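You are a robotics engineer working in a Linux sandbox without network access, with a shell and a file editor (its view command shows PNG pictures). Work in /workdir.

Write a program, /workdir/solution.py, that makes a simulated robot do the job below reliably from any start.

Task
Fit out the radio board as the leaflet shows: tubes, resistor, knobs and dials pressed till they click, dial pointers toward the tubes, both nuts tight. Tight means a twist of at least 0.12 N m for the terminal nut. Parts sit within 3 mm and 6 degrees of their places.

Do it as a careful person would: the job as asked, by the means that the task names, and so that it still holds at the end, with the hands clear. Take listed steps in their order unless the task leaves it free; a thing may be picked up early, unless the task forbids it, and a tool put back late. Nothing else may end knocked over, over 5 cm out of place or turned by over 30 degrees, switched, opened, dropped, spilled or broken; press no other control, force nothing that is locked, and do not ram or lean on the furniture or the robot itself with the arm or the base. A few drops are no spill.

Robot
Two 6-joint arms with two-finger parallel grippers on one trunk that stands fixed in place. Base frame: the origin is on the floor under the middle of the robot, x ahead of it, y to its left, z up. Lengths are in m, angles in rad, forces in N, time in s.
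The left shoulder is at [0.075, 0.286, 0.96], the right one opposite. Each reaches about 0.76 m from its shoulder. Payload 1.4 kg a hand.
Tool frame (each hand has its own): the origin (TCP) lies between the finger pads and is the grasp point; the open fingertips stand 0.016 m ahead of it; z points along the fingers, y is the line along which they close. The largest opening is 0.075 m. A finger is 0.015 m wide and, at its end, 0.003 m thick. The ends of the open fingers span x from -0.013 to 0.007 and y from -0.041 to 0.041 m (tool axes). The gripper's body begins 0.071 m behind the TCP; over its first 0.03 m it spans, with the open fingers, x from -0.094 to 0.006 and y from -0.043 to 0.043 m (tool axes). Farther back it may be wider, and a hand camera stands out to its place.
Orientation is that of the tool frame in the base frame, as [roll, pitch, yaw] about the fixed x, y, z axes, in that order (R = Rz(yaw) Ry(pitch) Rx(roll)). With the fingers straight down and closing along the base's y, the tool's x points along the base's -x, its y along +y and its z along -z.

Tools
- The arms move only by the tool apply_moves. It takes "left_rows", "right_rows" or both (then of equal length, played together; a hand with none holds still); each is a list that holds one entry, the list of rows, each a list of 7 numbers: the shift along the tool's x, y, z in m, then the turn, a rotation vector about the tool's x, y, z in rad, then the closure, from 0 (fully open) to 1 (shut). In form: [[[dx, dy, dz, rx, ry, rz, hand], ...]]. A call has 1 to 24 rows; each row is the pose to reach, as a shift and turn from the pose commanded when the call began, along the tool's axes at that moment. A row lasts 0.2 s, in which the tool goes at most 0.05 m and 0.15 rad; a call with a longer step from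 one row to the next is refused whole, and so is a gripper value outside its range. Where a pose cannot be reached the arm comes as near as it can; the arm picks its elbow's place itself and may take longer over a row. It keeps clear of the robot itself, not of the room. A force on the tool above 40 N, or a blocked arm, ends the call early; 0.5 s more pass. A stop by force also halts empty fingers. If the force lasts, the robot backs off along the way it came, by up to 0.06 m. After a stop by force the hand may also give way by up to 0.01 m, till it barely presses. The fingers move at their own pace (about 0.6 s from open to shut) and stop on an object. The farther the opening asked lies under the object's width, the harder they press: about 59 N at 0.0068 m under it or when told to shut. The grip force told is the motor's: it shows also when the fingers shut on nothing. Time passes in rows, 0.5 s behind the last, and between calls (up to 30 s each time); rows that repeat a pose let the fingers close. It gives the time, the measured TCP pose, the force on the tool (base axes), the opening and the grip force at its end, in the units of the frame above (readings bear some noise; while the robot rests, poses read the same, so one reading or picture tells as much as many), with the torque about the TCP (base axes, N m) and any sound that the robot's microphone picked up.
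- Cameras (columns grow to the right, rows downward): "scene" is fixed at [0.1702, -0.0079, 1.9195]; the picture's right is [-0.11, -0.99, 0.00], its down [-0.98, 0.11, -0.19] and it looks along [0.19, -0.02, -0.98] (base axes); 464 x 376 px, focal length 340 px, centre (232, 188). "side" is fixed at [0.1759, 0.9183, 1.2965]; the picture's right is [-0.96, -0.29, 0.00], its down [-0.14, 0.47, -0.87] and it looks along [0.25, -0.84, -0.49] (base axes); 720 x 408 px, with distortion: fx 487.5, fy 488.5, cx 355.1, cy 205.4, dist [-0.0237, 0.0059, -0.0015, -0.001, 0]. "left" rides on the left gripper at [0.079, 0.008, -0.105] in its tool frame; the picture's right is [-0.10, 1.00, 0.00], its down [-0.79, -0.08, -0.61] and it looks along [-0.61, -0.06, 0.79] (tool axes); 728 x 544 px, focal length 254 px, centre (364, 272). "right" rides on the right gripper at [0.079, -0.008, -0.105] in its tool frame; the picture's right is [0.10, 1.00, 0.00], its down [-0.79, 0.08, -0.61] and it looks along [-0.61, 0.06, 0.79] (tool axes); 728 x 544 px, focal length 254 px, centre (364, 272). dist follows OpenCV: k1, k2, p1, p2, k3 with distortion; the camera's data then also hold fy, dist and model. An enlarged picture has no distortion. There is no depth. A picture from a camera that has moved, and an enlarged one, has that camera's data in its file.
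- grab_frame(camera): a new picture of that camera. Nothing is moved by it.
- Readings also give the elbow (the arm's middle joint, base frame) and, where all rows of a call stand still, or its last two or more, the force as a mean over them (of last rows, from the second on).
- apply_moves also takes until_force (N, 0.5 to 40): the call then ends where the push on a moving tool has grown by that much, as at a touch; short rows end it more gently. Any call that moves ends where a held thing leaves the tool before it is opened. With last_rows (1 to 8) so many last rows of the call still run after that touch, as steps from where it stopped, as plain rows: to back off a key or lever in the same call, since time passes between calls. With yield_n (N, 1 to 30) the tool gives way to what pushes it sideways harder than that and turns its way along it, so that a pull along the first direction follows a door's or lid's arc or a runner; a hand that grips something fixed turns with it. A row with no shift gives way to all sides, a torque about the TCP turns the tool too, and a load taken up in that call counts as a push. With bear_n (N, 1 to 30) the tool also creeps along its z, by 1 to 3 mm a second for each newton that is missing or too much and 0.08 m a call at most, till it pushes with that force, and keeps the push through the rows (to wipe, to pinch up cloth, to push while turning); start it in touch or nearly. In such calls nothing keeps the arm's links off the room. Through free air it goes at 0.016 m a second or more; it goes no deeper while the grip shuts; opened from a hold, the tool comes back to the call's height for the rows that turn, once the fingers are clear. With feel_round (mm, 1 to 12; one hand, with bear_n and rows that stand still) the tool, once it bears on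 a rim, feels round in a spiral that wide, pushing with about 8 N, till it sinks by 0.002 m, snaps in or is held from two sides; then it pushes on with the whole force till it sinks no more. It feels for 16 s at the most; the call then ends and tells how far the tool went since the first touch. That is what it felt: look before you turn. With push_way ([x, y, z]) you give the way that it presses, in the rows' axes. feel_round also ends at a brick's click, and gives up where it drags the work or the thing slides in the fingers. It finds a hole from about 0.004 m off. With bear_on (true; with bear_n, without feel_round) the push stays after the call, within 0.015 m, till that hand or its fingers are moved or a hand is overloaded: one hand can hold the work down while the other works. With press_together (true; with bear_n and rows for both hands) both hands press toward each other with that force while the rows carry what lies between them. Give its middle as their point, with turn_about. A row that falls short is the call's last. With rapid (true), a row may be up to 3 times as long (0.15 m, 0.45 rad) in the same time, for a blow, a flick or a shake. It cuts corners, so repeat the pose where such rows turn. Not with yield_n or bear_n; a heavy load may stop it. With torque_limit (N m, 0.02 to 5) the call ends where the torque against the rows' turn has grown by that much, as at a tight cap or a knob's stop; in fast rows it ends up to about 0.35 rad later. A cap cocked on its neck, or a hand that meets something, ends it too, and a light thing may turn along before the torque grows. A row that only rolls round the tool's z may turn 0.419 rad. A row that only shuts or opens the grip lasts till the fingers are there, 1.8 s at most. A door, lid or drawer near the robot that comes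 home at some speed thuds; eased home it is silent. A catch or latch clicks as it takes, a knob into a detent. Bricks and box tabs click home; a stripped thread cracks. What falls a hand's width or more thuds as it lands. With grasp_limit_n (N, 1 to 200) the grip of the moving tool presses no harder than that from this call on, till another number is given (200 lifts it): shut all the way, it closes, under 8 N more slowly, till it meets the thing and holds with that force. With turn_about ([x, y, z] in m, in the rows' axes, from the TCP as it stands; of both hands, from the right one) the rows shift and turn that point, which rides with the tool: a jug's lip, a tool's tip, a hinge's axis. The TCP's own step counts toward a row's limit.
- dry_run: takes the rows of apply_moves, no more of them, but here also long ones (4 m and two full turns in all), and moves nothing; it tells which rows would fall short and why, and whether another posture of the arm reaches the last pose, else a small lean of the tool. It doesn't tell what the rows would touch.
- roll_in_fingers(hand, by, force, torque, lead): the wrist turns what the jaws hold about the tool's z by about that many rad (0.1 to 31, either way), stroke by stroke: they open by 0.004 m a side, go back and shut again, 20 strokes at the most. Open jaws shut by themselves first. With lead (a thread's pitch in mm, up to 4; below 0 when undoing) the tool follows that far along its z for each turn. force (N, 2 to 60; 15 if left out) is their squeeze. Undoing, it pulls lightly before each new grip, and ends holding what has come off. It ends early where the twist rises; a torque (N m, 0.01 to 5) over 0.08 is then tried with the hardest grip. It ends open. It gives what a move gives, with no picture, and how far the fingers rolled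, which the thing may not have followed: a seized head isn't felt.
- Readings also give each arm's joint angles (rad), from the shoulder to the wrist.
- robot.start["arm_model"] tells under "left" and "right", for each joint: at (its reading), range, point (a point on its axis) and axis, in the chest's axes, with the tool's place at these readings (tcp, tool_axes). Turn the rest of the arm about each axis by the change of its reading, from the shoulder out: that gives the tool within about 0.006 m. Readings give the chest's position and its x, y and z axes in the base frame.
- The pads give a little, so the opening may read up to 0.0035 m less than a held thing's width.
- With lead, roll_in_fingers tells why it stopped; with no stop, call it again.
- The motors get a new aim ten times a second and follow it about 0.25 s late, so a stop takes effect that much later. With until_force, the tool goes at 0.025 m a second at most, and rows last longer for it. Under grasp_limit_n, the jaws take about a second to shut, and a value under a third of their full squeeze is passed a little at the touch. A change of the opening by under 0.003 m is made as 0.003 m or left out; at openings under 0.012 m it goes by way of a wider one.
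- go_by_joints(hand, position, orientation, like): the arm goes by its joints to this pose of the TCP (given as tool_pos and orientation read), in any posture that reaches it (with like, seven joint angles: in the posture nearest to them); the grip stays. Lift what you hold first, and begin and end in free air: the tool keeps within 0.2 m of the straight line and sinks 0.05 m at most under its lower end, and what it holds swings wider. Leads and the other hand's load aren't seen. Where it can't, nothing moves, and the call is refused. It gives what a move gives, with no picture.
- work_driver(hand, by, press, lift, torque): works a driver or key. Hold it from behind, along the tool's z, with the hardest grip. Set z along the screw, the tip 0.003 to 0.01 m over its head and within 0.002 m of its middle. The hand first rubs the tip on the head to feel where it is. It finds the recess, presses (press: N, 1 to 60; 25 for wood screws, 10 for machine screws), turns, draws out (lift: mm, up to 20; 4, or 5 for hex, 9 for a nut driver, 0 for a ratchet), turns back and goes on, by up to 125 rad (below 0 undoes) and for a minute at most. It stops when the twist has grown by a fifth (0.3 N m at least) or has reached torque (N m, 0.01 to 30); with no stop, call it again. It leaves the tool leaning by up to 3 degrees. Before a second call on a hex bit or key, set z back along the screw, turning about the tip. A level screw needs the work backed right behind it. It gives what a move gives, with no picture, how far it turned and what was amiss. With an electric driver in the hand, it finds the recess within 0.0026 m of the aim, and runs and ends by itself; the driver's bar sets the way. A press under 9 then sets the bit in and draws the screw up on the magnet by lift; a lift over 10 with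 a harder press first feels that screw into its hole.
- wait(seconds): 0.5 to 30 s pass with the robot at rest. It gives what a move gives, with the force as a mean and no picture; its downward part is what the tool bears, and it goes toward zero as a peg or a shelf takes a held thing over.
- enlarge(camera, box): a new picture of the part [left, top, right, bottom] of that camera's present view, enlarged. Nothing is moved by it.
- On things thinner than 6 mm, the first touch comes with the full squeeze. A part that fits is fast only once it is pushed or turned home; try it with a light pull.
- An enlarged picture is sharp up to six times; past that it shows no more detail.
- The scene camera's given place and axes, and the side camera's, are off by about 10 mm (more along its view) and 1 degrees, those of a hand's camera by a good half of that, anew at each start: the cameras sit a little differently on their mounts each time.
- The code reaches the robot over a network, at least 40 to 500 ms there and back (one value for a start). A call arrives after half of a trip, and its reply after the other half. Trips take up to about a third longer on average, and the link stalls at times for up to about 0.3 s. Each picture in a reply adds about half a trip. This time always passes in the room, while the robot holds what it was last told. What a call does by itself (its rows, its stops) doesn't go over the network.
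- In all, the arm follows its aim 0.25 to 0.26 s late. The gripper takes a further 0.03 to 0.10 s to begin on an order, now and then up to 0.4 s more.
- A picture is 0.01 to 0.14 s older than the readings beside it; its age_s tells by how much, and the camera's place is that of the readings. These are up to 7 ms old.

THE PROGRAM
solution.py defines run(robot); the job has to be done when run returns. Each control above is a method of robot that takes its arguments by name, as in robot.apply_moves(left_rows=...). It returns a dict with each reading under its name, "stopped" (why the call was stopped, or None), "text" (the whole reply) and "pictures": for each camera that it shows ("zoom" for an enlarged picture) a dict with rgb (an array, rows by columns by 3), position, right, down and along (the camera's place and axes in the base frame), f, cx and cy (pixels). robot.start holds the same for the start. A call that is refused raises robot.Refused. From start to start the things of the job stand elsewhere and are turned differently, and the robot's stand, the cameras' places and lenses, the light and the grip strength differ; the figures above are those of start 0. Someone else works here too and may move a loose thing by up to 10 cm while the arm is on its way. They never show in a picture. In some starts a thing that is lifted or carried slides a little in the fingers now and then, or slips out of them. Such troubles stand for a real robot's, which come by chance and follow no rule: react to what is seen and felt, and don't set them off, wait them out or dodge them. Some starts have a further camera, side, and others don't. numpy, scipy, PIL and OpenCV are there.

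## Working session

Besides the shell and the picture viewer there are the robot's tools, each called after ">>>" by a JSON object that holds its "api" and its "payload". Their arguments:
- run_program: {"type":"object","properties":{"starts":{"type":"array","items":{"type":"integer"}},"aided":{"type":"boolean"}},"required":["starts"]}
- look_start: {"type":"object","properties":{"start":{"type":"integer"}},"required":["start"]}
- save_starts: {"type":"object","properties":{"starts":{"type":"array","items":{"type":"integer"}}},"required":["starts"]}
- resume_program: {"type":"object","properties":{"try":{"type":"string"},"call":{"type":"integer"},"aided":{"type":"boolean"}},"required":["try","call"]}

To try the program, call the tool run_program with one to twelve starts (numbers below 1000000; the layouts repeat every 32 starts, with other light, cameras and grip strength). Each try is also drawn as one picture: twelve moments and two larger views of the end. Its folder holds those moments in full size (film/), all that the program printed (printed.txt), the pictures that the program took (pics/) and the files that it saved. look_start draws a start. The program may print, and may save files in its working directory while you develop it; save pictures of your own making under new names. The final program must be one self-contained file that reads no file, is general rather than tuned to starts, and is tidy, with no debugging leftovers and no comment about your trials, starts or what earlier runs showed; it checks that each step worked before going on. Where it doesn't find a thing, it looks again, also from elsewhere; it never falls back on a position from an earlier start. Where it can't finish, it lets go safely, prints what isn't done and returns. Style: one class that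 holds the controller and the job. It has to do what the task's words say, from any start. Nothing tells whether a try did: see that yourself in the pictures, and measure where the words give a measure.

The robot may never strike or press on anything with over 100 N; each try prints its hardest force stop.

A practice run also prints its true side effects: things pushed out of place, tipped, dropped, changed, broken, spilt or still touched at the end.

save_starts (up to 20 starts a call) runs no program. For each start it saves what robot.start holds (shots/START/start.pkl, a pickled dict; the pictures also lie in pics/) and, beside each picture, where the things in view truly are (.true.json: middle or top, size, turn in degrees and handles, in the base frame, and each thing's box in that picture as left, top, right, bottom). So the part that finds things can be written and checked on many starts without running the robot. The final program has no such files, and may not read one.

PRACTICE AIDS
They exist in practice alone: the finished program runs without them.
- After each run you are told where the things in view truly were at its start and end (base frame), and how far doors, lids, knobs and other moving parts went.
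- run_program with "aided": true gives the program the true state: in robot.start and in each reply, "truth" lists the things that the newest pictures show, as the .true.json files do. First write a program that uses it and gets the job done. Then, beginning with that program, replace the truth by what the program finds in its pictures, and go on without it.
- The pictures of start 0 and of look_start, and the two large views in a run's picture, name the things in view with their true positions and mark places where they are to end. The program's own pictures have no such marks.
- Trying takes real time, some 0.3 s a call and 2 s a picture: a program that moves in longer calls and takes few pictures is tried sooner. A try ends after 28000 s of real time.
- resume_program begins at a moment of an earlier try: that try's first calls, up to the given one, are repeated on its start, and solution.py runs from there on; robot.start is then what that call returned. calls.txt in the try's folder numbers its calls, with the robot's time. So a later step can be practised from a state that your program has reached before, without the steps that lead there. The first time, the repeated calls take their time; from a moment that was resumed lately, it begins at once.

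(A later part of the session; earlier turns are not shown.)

>>> {"api": "run_program", "payload": {"starts": [13768,25351,26981,46560,61144,62681,67772,68522,79778,87322], "aided": false}}

```text
start 13768: the program ran to its end; ended at 1744 s after 965 calls; force stops 0; side effects: none; picture: runs/044_start13768/film.png
truly, at the start (base frame, m): radio board middle [0.485, 0.05, 0.762], turned -90.0 degrees; green coil middle [0.702, -0.219, 0.768], turned 13.0 degrees; red coil middle [0.669, 0.06, 0.768], turned -15.0 degrees; blue coil middle [0.711, -0.302, 0.768], turned 11.0 degrees; copper shield can middle [0.423, 0.292, 0.773], turned -119.0 degrees; copper shield can middle [0.419, 0.469, 0.773], turned 91.0 degrees; silvered amplifier tube middle [0.527, 0.576, 0.758], turned 20.0 degrees; silvered amplifier tube middle [0.632, 0.552, 0.758], turned -129.0 degrees; silvered amplifier tube middle [0.656, 0.227, 0.758], turned 32.0 degrees; amber detector tube middle [0.311, 0.205, 0.758], turned -105.0 degrees; silvered amplifier tube middle [0.732, 0.421, 0.758], turned -46.0 degrees; tuning dial middle [0.643, -0.075, 0.752], turned -81.0 degrees; tuning dial middle [0.453, -0.355, 0.752], turned -56.0 degrees; rheostat knob middle [0.43, -0.175, 0.75], turned -117.0 degrees; rheostat knob middle [0.342, -0.424, 0.75], turned 145.0 degrees; terminal nut middle [0.339, -0.327, 0.746], turned 88.0 degrees
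truly, at the end (base frame, m): radio board middle [0.485, 0.05, 0.762], turned -90.0 degrees; green coil middle [0.484, 0.155, 0.794], turned 89.0 degrees; red coil middle [0.485, 0.051, 0.794], turned 92.0 degrees; blue coil middle [0.485, -0.054, 0.794], turned 90.0 degrees; copper shield can middle [0.484, 0.155, 0.797], turned -72.0 degrees; copper shield can middle [0.485, -0.055, 0.797], turned 57.0 degrees; silvered amplifier tube middle [0.549, 0.05, 0.815], turned 167.0 degrees; silvered amplifier tube middle [0.549, 0.12, 0.815], turned 75.0 degrees; silvered amplifier tube middle [0.549, 0.19, 0.815], turned 54.0 degrees; amber detector tube middle [0.549, -0.02, 0.815], turned 173.0 degrees; silvered amplifier tube middle [0.549, -0.09, 0.815], turned -173.0 degrees; tuning dial middle [0.423, 0.1, 0.78], turned -90.0 degrees; tuning dial middle [0.423, 0.0, 0.78], turned -90.0 degrees; rheostat knob middle [0.415, 0.163, 0.778], turned -93.0 degrees; rheostat knob middle [0.415, -0.063, 0.778], turned -132.0 degrees; terminal nut middle [0.419, 0.218, 0.779], turned -161.0 degrees
silvered tube: stopped in row 5 (left hand): the held thing left the tool; the commanded pose is now the measured one
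dial: it has shifted in the fingers
The radio is fitted out.

start 25351: the program ran to its end; ended at 1692 s after 941 calls; force stops 0; side effects: none; picture: runs/044_start25351/film.png
truly, at the start (base frame, m): radio board middle [0.403, -0.031, 0.762], turned -90.0 degrees; green coil middle [0.395, -0.433, 0.768], turned 139.0 degrees; red coil middle [0.588, -0.289, 0.768], turned 86.0 degrees; blue coil middle [0.558, -0.217, 0.768], turned -129.0 degrees; copper shield can middle [0.34, 0.214, 0.773], turned -66.0 degrees; copper shield can middle [0.425, 0.437, 0.773], turned -137.0 degrees; silvered amplifier tube middle [0.212, 0.353, 0.758], turned 31.0 degrees; silvered amplifier tube middle [0.335, 0.288, 0.758], turned -68.0 degrees; silvered amplifier tube middle [0.555, 0.168, 0.758], turned 172.0 degrees; amber detector tube middle [0.212, 0.032, 0.758], turned -133.0 degrees; silvered amplifier tube middle [0.319, 0.384, 0.758], turned 82.0 degrees; tuning dial middle [0.246, -0.096, 0.752], turned 179.0 degrees; tuning dial middle [0.713, -0.344, 0.752], turned -74.0 degrees; rheostat knob middle [0.394, -0.366, 0.75], turned 111.0 degrees; rheostat knob middle [0.27, -0.491, 0.75], turned -20.0 degrees; terminal nut middle [0.677, -0.509, 0.746], turned 120.0 degrees
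truly, at the end (base frame, m): radio board middle [0.403, -0.031, 0.762], turned -90.0 degrees; green coil middle [0.403, 0.074, 0.794], turned -91.0 degrees; red coil middle [0.403, -0.031, 0.794], turned 90.0 degrees; blue coil middle [0.403, -0.136, 0.794], turned 90.0 degrees; copper shield can middle [0.402, 0.074, 0.797], turned 134.0 degrees; copper shield can middle [0.402, -0.135, 0.797], turned -125.0 degrees; silvered amplifier tube middle [0.466, -0.171, 0.815], turned 166.0 degrees; silvered amplifier tube middle [0.467, 0.039, 0.815], turned -152.0 degrees; silvered amplifier tube middle [0.467, 0.109, 0.815], turned 109.0 degrees; amber detector tube middle [0.466, -0.101, 0.815], turned 125.0 degrees; silvered amplifier tube middle [0.467, -0.031, 0.815], turned 175.0 degrees; tuning dial middle [0.341, -0.081, 0.78], turned -90.0 degrees; tuning dial middle [0.341, 0.019, 0.78], turned -89.0 degrees; rheostat knob middle [0.333, 0.082, 0.778], turned 173.0 degrees; rheostat knob middle [0.332, -0.144, 0.778], turned 170.0 degrees; terminal nut middle [0.4, 0.137, 0.779], turned 164.0 degrees
The radio is fitted out.

start 26981: the program ran to its end; ended at 2006 s after 1043 calls; force stops 0; side effects: none; picture: runs/044_start26981/film.png
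truly, at the start (base frame, m): radio board middle [0.317, -0.054, 0.762], turned 97.0 degrees; green coil middle [0.387, -0.325, 0.768], turned 157.0 degrees; red coil middle [0.525, -0.147, 0.768], turned -118.0 degrees; blue coil middle [0.643, -0.279, 0.768], turned -104.0 degrees; copper shield can middle [0.249, 0.2, 0.773], turned 85.0 degrees; copper shield can middle [0.222, 0.408, 0.773], turned 107.0 degrees; silvered amplifier tube middle [0.431, 0.497, 0.758], turned 87.0 degrees; silvered amplifier tube middle [0.339, 0.382, 0.758], turned -94.0 degrees; silvered amplifier tube middle [0.651, 0.338, 0.758], turned 76.0 degrees; amber detector tube middle [0.564, 0.057, 0.758], turned 179.0 degrees; silvered amplifier tube middle [0.349, 0.264, 0.758], turned 50.0 degrees; tuning dial middle [0.313, -0.454, 0.752], turned 41.0 degrees; tuning dial middle [0.7, -0.353, 0.752], turned -177.0 degrees; rheostat knob middle [0.602, -0.216, 0.75], turned -71.0 degrees; rheostat knob middle [0.386, -0.493, 0.75], turned 146.0 degrees; terminal nut middle [0.325, -0.383, 0.746], turned 86.0 degrees
truly, at the end (base frame, m): radio board middle [0.317, -0.054, 0.762], turned 97.0 degrees; green coil middle [0.33, -0.159, 0.794], turned 99.0 degrees; red coil middle [0.316, -0.055, 0.794], turned -82.0 degrees; blue coil middle [0.303, 0.05, 0.794], turned 96.0 degrees; copper shield can middle [0.329, -0.158, 0.797], turned 54.0 degrees; copper shield can middle [0.303, 0.05, 0.797], turned 74.0 degrees; silvered amplifier tube middle [0.253, -0.062, 0.815], turned 43.0 degrees; silvered amplifier tube middle [0.262, -0.131, 0.815], turned 63.0 degrees; silvered amplifier tube middle [0.236, 0.077, 0.815], turned 34.0 degrees; amber detector tube middle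 [0.245, 0.007, 0.815], turned 5.0 degrees; silvered amplifier tube middle [0.271, -0.201, 0.815], turned 45.0 degrees; tuning dial middle [0.384, -0.096, 0.78], turned 96.0 degrees; tuning dial middle [0.372, 0.003, 0.78], turned 97.0 degrees; rheostat knob middle [0.372, 0.067, 0.778], turned 2.0 degrees; rheostat knob middle [0.4, -0.157, 0.778], turned -24.0 degrees; terminal nut middle [0.341, -0.22, 0.779], turned 4.0 degrees
The radio is fitted out.

start 46560: the program ran to its end; ended at 1582 s after 991 calls; force stops 0; side effects: none; picture: runs/044_start46560/film.png
truly, at the start (base frame, m): radio board middle [0.435, -0.05, 0.762], turned -90.0 degrees; green coil middle [0.608, -0.25, 0.768], turned -116.0 degrees; red coil middle [0.596, -0.031, 0.768], turned 5.0 degrees; blue coil middle [0.399, -0.43, 0.768], turned -20.0 degrees; copper shield can middle [0.334, 0.409, 0.773], turned -88.0 degrees; copper shield can middle [0.39, 0.277, 0.773], turned -152.0 degrees; silvered amplifier tube middle [0.594, 0.052, 0.758], turned -160.0 degrees; silvered amplifier tube middle [0.3, 0.214, 0.758], turned -92.0 degrees; silvered amplifier tube middle [0.46, 0.475, 0.758], turned 54.0 degrees; amber detector tube middle [0.666, 0.358, 0.758], turned 30.0 degrees; silvered amplifier tube middle [0.262, 0.037, 0.758], turned -97.0 degrees; tuning dial middle [0.605, -0.143, 0.752], turned 125.0 degrees; tuning dial middle [0.413, -0.508, 0.752], turned 104.0 degrees; rheostat knob middle [0.67, -0.329, 0.75], turned -115.0 degrees; rheostat knob middle [0.29, -0.475, 0.75], turned -32.0 degrees; terminal nut middle [0.725, -0.327, 0.746], turned -146.0 degrees
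truly, at the end (base frame, m): radio board middle [0.435, -0.05, 0.762], turned -90.0 degrees; green coil middle [0.435, 0.055, 0.794], turned -92.0 degrees; red coil middle [0.435, -0.051, 0.794], turned -91.0 degrees; blue coil middle [0.435, -0.155, 0.794], turned 91.0 degrees; copper shield can middle [0.434, -0.155, 0.797], turned 177.0 degrees; copper shield can middle [0.434, 0.055, 0.797], turned 162.0 degrees; silvered amplifier tube middle [0.499, 0.09, 0.815], turned 98.0 degrees; silvered amplifier tube middle [0.499, 0.02, 0.815], turned -170.0 degrees; silvered amplifier tube middle [0.499, -0.19, 0.815], turned 42.0 degrees; amber detector tube middle [0.499, -0.12, 0.815], turned 131.0 degrees; silvered amplifier tube middle [0.499, -0.05, 0.815], turned 173.0 degrees; tuning dial middle [0.373, 0.0, 0.78], turned -89.0 degrees; tuning dial middle [0.373, -0.1, 0.78], turned -91.0 degrees; rheostat knob middle [0.365, 0.063, 0.778], turned -90.0 degrees; rheostat knob middle [0.365, -0.163, 0.778], turned 44.0 degrees; terminal nut middle [0.368, 0.118, 0.779], turned -86.0 degrees
silvered tube: stopped in row 4 (left hand): the arm was blocked; the commanded pose is now the measured one
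The radio is fitted out.

start 61144: the program ran to its end; ended at 1752 s after 953 calls; force stops 0; side effects: none; picture: runs/044_start61144/film.png
truly, at the start (base frame, m): radio board middle [0.347, -0.059, 0.762], turned -89.0 degrees; green coil middle [0.512, -0.525, 0.768], turned 143.0 degrees; red coil middle [0.369, -0.342, 0.768], turned 158.0 degrees; blue coil middle [0.393, -0.507, 0.768], turned -10.0 degrees; copper shield can middle [0.242, 0.232, 0.773], turned -142.0 degrees; copper shield can middle [0.289, 0.413, 0.773], turned -5.0 degrees; silvered amplifier tube middle [0.643, 0.231, 0.758], turned 29.0 degrees; silvered amplifier tube middle [0.33, 0.212, 0.758], turned 157.0 degrees; silvered amplifier tube middle [0.487, 0.466, 0.758], turned 14.0 degrees; amber detector tube middle [0.527, 0.133, 0.758], turned 112.0 degrees; silvered amplifier tube middle [0.632, 0.35, 0.758], turned -30.0 degrees; tuning dial middle [0.357, -0.44, 0.752], turned 74.0 degrees; tuning dial middle [0.642, -0.46, 0.752], turned -154.0 degrees; rheostat knob middle [0.537, -0.118, 0.75], turned 27.0 degrees; rheostat knob middle [0.288, -0.431, 0.75], turned -145.0 degrees; terminal nut middle [0.573, -0.315, 0.746], turned -52.0 degrees
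truly, at the end (base frame, m): radio board middle [0.346, -0.059, 0.762], turned -89.0 degrees; red coil middle [0.346, -0.059, 0.794], turned -89.0 degrees; blue coil middle [0.349, -0.164, 0.794], turned 91.0 degrees; copper shield can middle [0.344, 0.046, 0.797], turned 161.0 degrees; copper shield can middle [0.348, -0.164, 0.797], turned -125.0 degrees; silvered amplifier tube middle [0.41, -0.058, 0.815], turned 133.0 degrees; silvered amplifier tube middle [0.407, 0.082, 0.815], turned 96.0 degrees; silvered amplifier tube middle [0.409, 0.012, 0.815], turned -163.0 degrees; amber detector tube middle [0.412, -0.128, 0.815], turned 176.0 degrees; silvered amplifier tube middle [0.414, -0.198, 0.815], turned 81.0 degrees; tuning dial middle [0.283, -0.011, 0.78], turned -88.0 degrees; tuning dial middle [0.286, -0.111, 0.78], turned -89.0 degrees; rheostat knob middle [0.274, 0.052, 0.778], turned 13.0 degrees; rheostat knob middle [0.279, -0.174, 0.778], turned -6.0 degrees; terminal nut middle [0.34, 0.109, 0.779], turned 22.0 degrees; terminal nut middle [0.277, 0.107, 0.779], turned -60.0 degrees
The radio is fitted out.

start 62681: the program ran to its end; ended at 2088 s after 1013 calls; force stops 0; side effects: none; picture: runs/044_start62681/film.png
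truly, at the start (base frame, m): radio board middle [0.491, -0.039, 0.762], turned -90.0 degrees; green coil middle [0.339, -0.428, 0.768], turned -3.0 degrees; red coil middle [0.654, -0.31, 0.768], turned 164.0 degrees; blue coil middle [0.47, -0.355, 0.768], turned 16.0 degrees; copper shield can middle [0.328, 0.115, 0.773], turned -62.0 degrees; copper shield can middle [0.361, 0.204, 0.773], turned -70.0 degrees; silvered amplifier tube middle [0.79, 0.214, 0.758], turned -100.0 degrees; silvered amplifier tube middle [0.693, 0.161, 0.758], turned 123.0 degrees; silvered amplifier tube middle [0.405, 0.374, 0.758], turned 29.0 degrees; amber detector tube middle [0.712, 0.38, 0.758], turned -45.0 degrees; silvered amplifier tube middle [0.676, 0.07, 0.758], turned 29.0 degrees; tuning dial middle [0.419, -0.284, 0.752], turned -84.0 degrees; tuning dial middle [0.477, -0.453, 0.752], turned -112.0 degrees; rheostat knob middle [0.672, -0.478, 0.75], turned -175.0 degrees; rheostat knob middle [0.57, -0.516, 0.75], turned 1.0 degrees; terminal nut middle [0.514, -0.526, 0.746], turned 11.0 degrees
truly, at the end (base frame, m): radio board middle [0.49, -0.039, 0.762], turned -90.0 degrees; green coil middle [0.489, 0.066, 0.794], turned -90.0 degrees; red coil middle [0.489, -0.038, 0.794], turned 91.0 degrees; blue coil middle [0.491, -0.143, 0.794], turned 91.0 degrees; copper shield can middle [0.49, -0.144, 0.797], turned -172.0 degrees; copper shield can middle [0.488, 0.067, 0.797], turned 2.0 degrees; silvered amplifier tube middle [0.554, -0.038, 0.815], turned 155.0 degrees; silvered amplifier tube middle [0.553, 0.102, 0.815], turned 142.0 degrees; silvered amplifier tube middle [0.554, -0.178, 0.815], turned 159.0 degrees; amber detector tube middle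 [0.554, -0.108, 0.815], turned 141.0 degrees; silvered amplifier tube middle [0.553, 0.032, 0.815], turned -31.0 degrees; tuning dial middle [0.427, 0.011, 0.78], turned -89.0 degrees; tuning dial middle [0.428, -0.089, 0.78], turned -89.0 degrees; rheostat knob middle [0.42, -0.152, 0.778], turned 173.0 degrees; rheostat knob middle [0.419, 0.074, 0.778], turned 83.0 degrees; terminal nut middle [0.486, 0.129, 0.779], turned 106.0 degrees
silvered tube: stopped in row 9 (left hand): the held thing left the tool; the commanded pose is now the measured one
silvered tube: stopped in row 8 (left hand): the held thing left the tool; the commanded pose is now the measured one
The radio is fitted out.

start 67772: the program ran to its end; ended at 2728 s after 1390 calls; force stops 0; side effects: none; picture: runs/044_start67772/film.png
truly, at the start (base frame, m): radio board middle [0.421, -0.024, 0.762], turned -92.0 degrees; green coil middle [0.275, -0.36, 0.768], turned -175.0 degrees; red coil middle [0.626, -0.41, 0.755], turned -97.0 degrees; blue coil middle [0.57, -0.178, 0.768], turned -39.0 degrees; copper shield can middle [0.403, 0.232, 0.773], turned -104.0 degrees; copper shield can middle [0.328, 0.323, 0.773], turned -47.0 degrees; silvered amplifier tube middle [0.293, 0.234, 0.758], turned 110.0 degrees; silvered amplifier tube middle [0.614, 0.181, 0.758], turned -77.0 degrees; silvered amplifier tube middle [0.651, 0.335, 0.758], turned -161.0 degrees; amber detector tube middle [0.368, 0.474, 0.758], turned -11.0 degrees; silvered amplifier tube middle [0.562, 0.541, 0.758], turned -123.0 degrees; tuning dial middle [0.664, -0.328, 0.752], turned -66.0 degrees; tuning dial middle [0.408, -0.32, 0.752], turned -113.0 degrees; rheostat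 knob middle [0.472, -0.452, 0.75], turned -99.0 degrees; rheostat knob middle [0.334, -0.394, 0.75], turned 156.0 degrees; terminal nut middle [0.271, -0.227, 0.746], turned 158.0 degrees
truly, at the end (base frame, m): radio board middle [0.421, -0.024, 0.762], turned -92.0 degrees; green coil middle [0.426, 0.081, 0.794], turned -92.0 degrees; red coil middle [0.42, -0.024, 0.794], turned -92.0 degrees; blue coil middle [0.417, -0.129, 0.794], turned -92.0 degrees; copper shield can middle [0.426, 0.081, 0.797], turned -149.0 degrees; copper shield can middle [0.416, -0.128, 0.797], turned -130.0 degrees; silvered amplifier tube middle [0.479, -0.166, 0.815], turned 147.0 degrees; silvered amplifier tube middle [0.491, 0.113, 0.815], turned 67.0 degrees; silvered amplifier tube middle [0.488, 0.043, 0.815], turned -154.0 degrees; amber detector tube middle [0.482, -0.096, 0.815], turned 163.0 degrees; silvered amplifier tube middle [0.485, -0.027, 0.815], turned -179.0 degrees; tuning dial middle [0.357, -0.071, 0.78], turned -92.0 degrees; tuning dial middle [0.361, 0.029, 0.78], turned -93.0 degrees; rheostat knob middle [0.356, 0.092, 0.778], turned 33.0 degrees; rheostat knob middle [0.346, -0.134, 0.778], turned -47.0 degrees; terminal nut middle [0.362, 0.147, 0.779], turned 161.0 degrees
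resistor: it does not click
The radio is fitted out.

start 68522: the program ran to its end; ended at 1848 s after 997 calls; force stops 0; side effects: none; picture: runs/044_start68522/film.png
truly, at the start (base frame, m): radio board middle [0.481, -0.045, 0.762], turned -94.0 degrees; green coil middle [0.36, -0.526, 0.768], turned -155.0 degrees; red coil middle [0.409, -0.278, 0.768], turned 93.0 degrees; blue coil middle [0.534, -0.399, 0.768], turned -70.0 degrees; copper shield can middle [0.674, 0.019, 0.773], turned 21.0 degrees; copper shield can middle [0.357, 0.412, 0.773], turned -15.0 degrees; silvered amplifier tube middle [0.493, 0.471, 0.758], turned 30.0 degrees; silvered amplifier tube middle [0.409, 0.22, 0.758], turned -22.0 degrees; silvered amplifier tube middle [0.34, 0.22, 0.758], turned -89.0 degrees; amber detector tube middle [0.757, 0.378, 0.758], turned 138.0 degrees; silvered amplifier tube middle [0.714, 0.246, 0.758], turned -33.0 degrees; tuning dial middle [0.362, -0.429, 0.752], turned 153.0 degrees; tuning dial middle [0.445, -0.503, 0.752], turned -137.0 degrees; rheostat knob middle [0.63, -0.188, 0.75], turned 172.0 degrees; rheostat knob middle [0.323, -0.086, 0.75], turned 38.0 degrees; terminal nut middle [0.673, -0.293, 0.746], turned -96.0 degrees
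truly, at the end (base frame, m): radio board middle [0.48, -0.045, 0.762], turned -94.0 degrees; green coil middle [0.488, 0.06, 0.794], turned -94.0 degrees; red coil middle [0.48, -0.045, 0.794], turned 86.0 degrees; blue coil middle [0.473, -0.15, 0.794], turned -94.0 degrees; copper shield can middle [0.488, 0.06, 0.797], turned 78.0 degrees; copper shield can middle [0.473, -0.149, 0.797], turned -112.0 degrees; silvered amplifier tube middle [0.535, -0.189, 0.815], turned 137.0 degrees; silvered amplifier tube middle [0.549, 0.02, 0.815], turned -152.0 degrees; silvered amplifier tube middle [0.544, -0.05, 0.815], turned 161.0 degrees; amber detector tube middle [0.539, -0.119, 0.815], turned -174.0 degrees; silvered amplifier tube middle [0.554, 0.09, 0.815], turned -90.0 degrees; tuning dial middle [0.415, -0.091, 0.78], turned -95.0 degrees; tuning dial middle [0.422, 0.009, 0.78], turned -95.0 degrees; rheostat knob middle [0.418, 0.072, 0.778], turned 113.0 degrees; rheostat knob middle [0.403, -0.153, 0.778], turned 110.0 degrees; terminal nut middle [0.489, 0.123, 0.779], turned -99.0 degrees
resistor: it does not click
The radio is fitted out.

start 79778: the program ran to its end; ended at 1794 s after 979 calls; force stops 0; side effects: none; picture: runs/044_start79778/film.png
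truly, at the start (base frame, m): radio board middle [0.454, -0.053, 0.762], turned -90.0 degrees; green coil middle [0.449, -0.392, 0.768], turned 10.0 degrees; red coil middle [0.396, -0.435, 0.768], turned -164.0 degrees; blue coil middle [0.638, -0.544, 0.768], turned 153.0 degrees; copper shield can middle [0.629, 0.014, 0.773], turned 81.0 degrees; copper shield can middle [0.449, 0.266, 0.773], turned -104.0 degrees; silvered amplifier tube middle [0.73, 0.23, 0.758], turned 102.0 degrees; silvered amplifier tube middle [0.718, 0.427, 0.758], turned 146.0 degrees; silvered amplifier tube middle [0.357, 0.405, 0.758], turned 11.0 degrees; amber detector tube middle [0.484, 0.45, 0.758], turned -26.0 degrees; silvered amplifier tube middle [0.361, 0.252, 0.758], turned -113.0 degrees; tuning dial middle [0.611, -0.188, 0.752], turned 129.0 degrees; tuning dial middle [0.295, -0.158, 0.752], turned 76.0 degrees; rheostat knob middle [0.677, -0.206, 0.75], turned 160.0 degrees; rheostat knob middle [0.661, -0.279, 0.75], turned 158.0 degrees; terminal nut middle [0.666, -0.386, 0.746], turned -45.0 degrees
truly, at the end (base frame, m): radio board middle [0.454, -0.053, 0.762], turned -90.0 degrees; green coil middle [0.454, 0.053, 0.794], turned 89.0 degrees; red coil middle [0.454, -0.052, 0.794], turned -88.0 degrees; blue coil middle [0.455, -0.157, 0.794], turned -91.0 degrees; copper shield can middle [0.453, 0.053, 0.797], turned 149.0 degrees; copper shield can middle [0.454, -0.157, 0.797], turned -166.0 degrees; silvered amplifier tube middle [0.518, 0.087, 0.815], turned 49.0 degrees; silvered amplifier tube middle [0.518, -0.053, 0.815], turned 174.0 degrees; silvered amplifier tube middle [0.518, -0.193, 0.815], turned 119.0 degrees; amber detector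 tube middle [0.518, -0.123, 0.815], turned 176.0 degrees; silvered amplifier tube middle [0.518, 0.017, 0.815], turned -177.0 degrees; tuning dial middle [0.392, -0.003, 0.78], turned -89.0 degrees; tuning dial middle [0.392, -0.103, 0.78], turned -89.0 degrees; rheostat knob middle [0.384, 0.06, 0.778], turned 146.0 degrees; rheostat knob middle [0.384, -0.166, 0.778], turned 131.0 degrees; terminal nut middle [0.451, 0.115, 0.779], turned -18.0 degrees
The radio is fitted out.

start 87322: the program ran to its end; ended at 1650 s after 1088 calls; force stops 0; side effects: none; picture: runs/044_start87322/film.png
truly, at the start (base frame, m): radio board middle [0.485, 0.05, 0.762], turned -90.0 degrees; green coil middle [0.47, -0.195, 0.768], turned 27.0 degrees; red coil middle [0.646, -0.046, 0.768], turned -156.0 degrees; blue coil middle [0.763, -0.25, 0.768], turned 44.0 degrees; copper shield can middle [0.331, 0.284, 0.773], turned 72.0 degrees; copper shield can middle [0.408, 0.376, 0.773], turned 137.0 degrees; silvered amplifier tube middle [0.677, 0.364, 0.758], turned -141.0 degrees; silvered amplifier tube middle [0.595, 0.567, 0.758], turned -63.0 degrees; silvered amplifier tube middle [0.316, 0.175, 0.758], turned -133.0 degrees; amber detector tube middle [0.642, 0.069, 0.758], turned 165.0 degrees; silvered amplifier tube middle [0.642, 0.222, 0.758], turned 64.0 degrees; tuning dial middle [0.492, -0.372, 0.752], turned 154.0 degrees; tuning dial middle [0.408, -0.342, 0.752], turned -157.0 degrees; rheostat knob middle [0.707, -0.362, 0.75], turned 178.0 degrees; rheostat knob middle [0.354, -0.175, 0.75], turned -73.0 degrees; terminal nut middle [0.347, -0.082, 0.746], turned -105.0 degrees
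truly, at the end (base frame, m): radio board middle [0.485, 0.05, 0.762], turned -90.0 degrees; green coil middle [0.485, 0.155, 0.794], turned 89.0 degrees; red coil middle [0.485, 0.051, 0.794], turned 89.0 degrees; blue coil middle [0.484, -0.055, 0.794], turned 90.0 degrees; copper shield can middle [0.484, -0.055, 0.797], turned 12.0 degrees; copper shield can middle [0.484, 0.155, 0.797], turned 177.0 degrees; silvered amplifier tube middle [0.549, 0.12, 0.815], turned -148.0 degrees; silvered amplifier tube middle [0.549, 0.05, 0.815], turned 173.0 degrees; silvered amplifier tube middle [0.549, -0.09, 0.815], turned -177.0 degrees; amber detector tube middle [0.549, -0.02, 0.815], turned -166.0 degrees; silvered amplifier tube middle [0.549, 0.19, 0.815], turned 86.0 degrees; tuning dial middle [0.423, 0.1, 0.78], turned -90.0 degrees; tuning dial middle [0.423, 0.0, 0.78], turned -91.0 degrees; rheostat knob middle [0.415, 0.163, 0.778], turned -139.0 degrees; rheostat knob middle [0.415, -0.063, 0.778], turned -24.0 degrees; terminal nut middle [0.482, 0.218, 0.779], turned -87.0 degrees
amber tube: it is no longer where it was
resistor: it does not click
The radio is fitted out.
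```

```bash
cd /workdir && cmp solution.py tmp/final_v2.py && echo same && cat dev/endv.py && ls runs/044_start13768 runs/044_start13768/film | head -40
```

```text
same
# endv.py BATCH : last close view of the resistor and of both nuts, for each try
import sys,glob,os,re,json,numpy as np,cv2
from PIL import Image
exec(open('/workdir/dev/lib2.py').read())
def board_of(run): return BOARDS[run]
BOARDS={}
for a in sys.argv[2:]:
    s,x,y,t=a.split(','); BOARDS[f'{sys.argv[1]}_start{s}']=shift(float(x),float(y),TABLE+BOARD_TOP)@turn(Z,float(t)*DEG)
ims=[]
for run,B in BOARDS.items():
    fs=sorted(glob.glob(f'/workdir/runs/{run}/pics/*_zoom.json'),key=lambda f:-int(os.path.basename(f).split('_')[0]))[:75]
    for spot in ((*CLIPS,12),(-168,-35,12)):
        P=carry(B,np.array([spot])*MM)[0]; best=None
        for k,f in enumerate(fs):
            j=json.load(open(f)); d=P-j['position']; z=d@j['along']
            if z<.05: continue
            u,v=j['cx']+j['f']*(d@j['right'])/z,j['cy']+j['f']*(d@j['down'])/z
            w,h=Image.open(f[:-4]+'png').size
            m=min(u,v,w-u,h-v)/j['f']*z
            sc=min(m,.045)*100+(-d[2]/np.linalg.norm(d))*2-z*4
            if m>0 and (best is None or sc>best[0]): best=sc,f,u,v,j['f']/z
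        if best is None: ims.append(np.zeros((300,300,3),np.uint8)); continue
        _,f,u,v,s=best; im=np.array(Image.open(f[:-4]+'png').convert('RGB')); r=.065*s
        im=cv2.warpAffine(im,np.float32([[150/r,0,150-u*150/r],[0,150/r,150-v*150/r]]),(300,300),flags=cv2.INTER_AREA)
        im=np.uint8(255*(im/255.)**.7); cv2.putText(im,run[9:]+':'+os.path.basename(f).split('_')[0],(4,18),0,.6,(255,255,0),2); ims.append(im)
while len(ims)%6: ims.append(0*ims[0])
Image.fromarray(np.vstack([np.hstack(ims[k:k+6]) for k in range(0,len(ims),6)])).save('/workdir/tmp/m.png')
runs/044_start13768:
calls.txt
film
film.png
pics
printed.txt
solution.py

runs/044_start13768/film:
00_0s.png
01_53s.png
02_114s.png
03_238s.png
04_359s.png
05_532s.png
06_727s.png
07_866s.png
08_966s.png
09_1302s.png
10_1534s.png
11_1744s.png
```

```bash
cd /workdir && timeout 200 python dev/endv.py 044 13768,0.485,0.05,-90 25351,0.403,-0.031,-90 26981,0.317,-0.054,97 46560,0.435,-0.05,-90 61144,0.346,-0.059,-89 && cp tmp/m.png tmp/end044a.png && timeout 200 python dev/endv.py 044 62681,0.49,-0.039,-90 67772,0.421,-0.024,-92 68522,0.48,-0.045,-94 79778,0.454,-0.053,-90 87322,0.485,0.05,-90 && cp tmp/m.png tmp/end044b.png
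```

```text
(no output)
```

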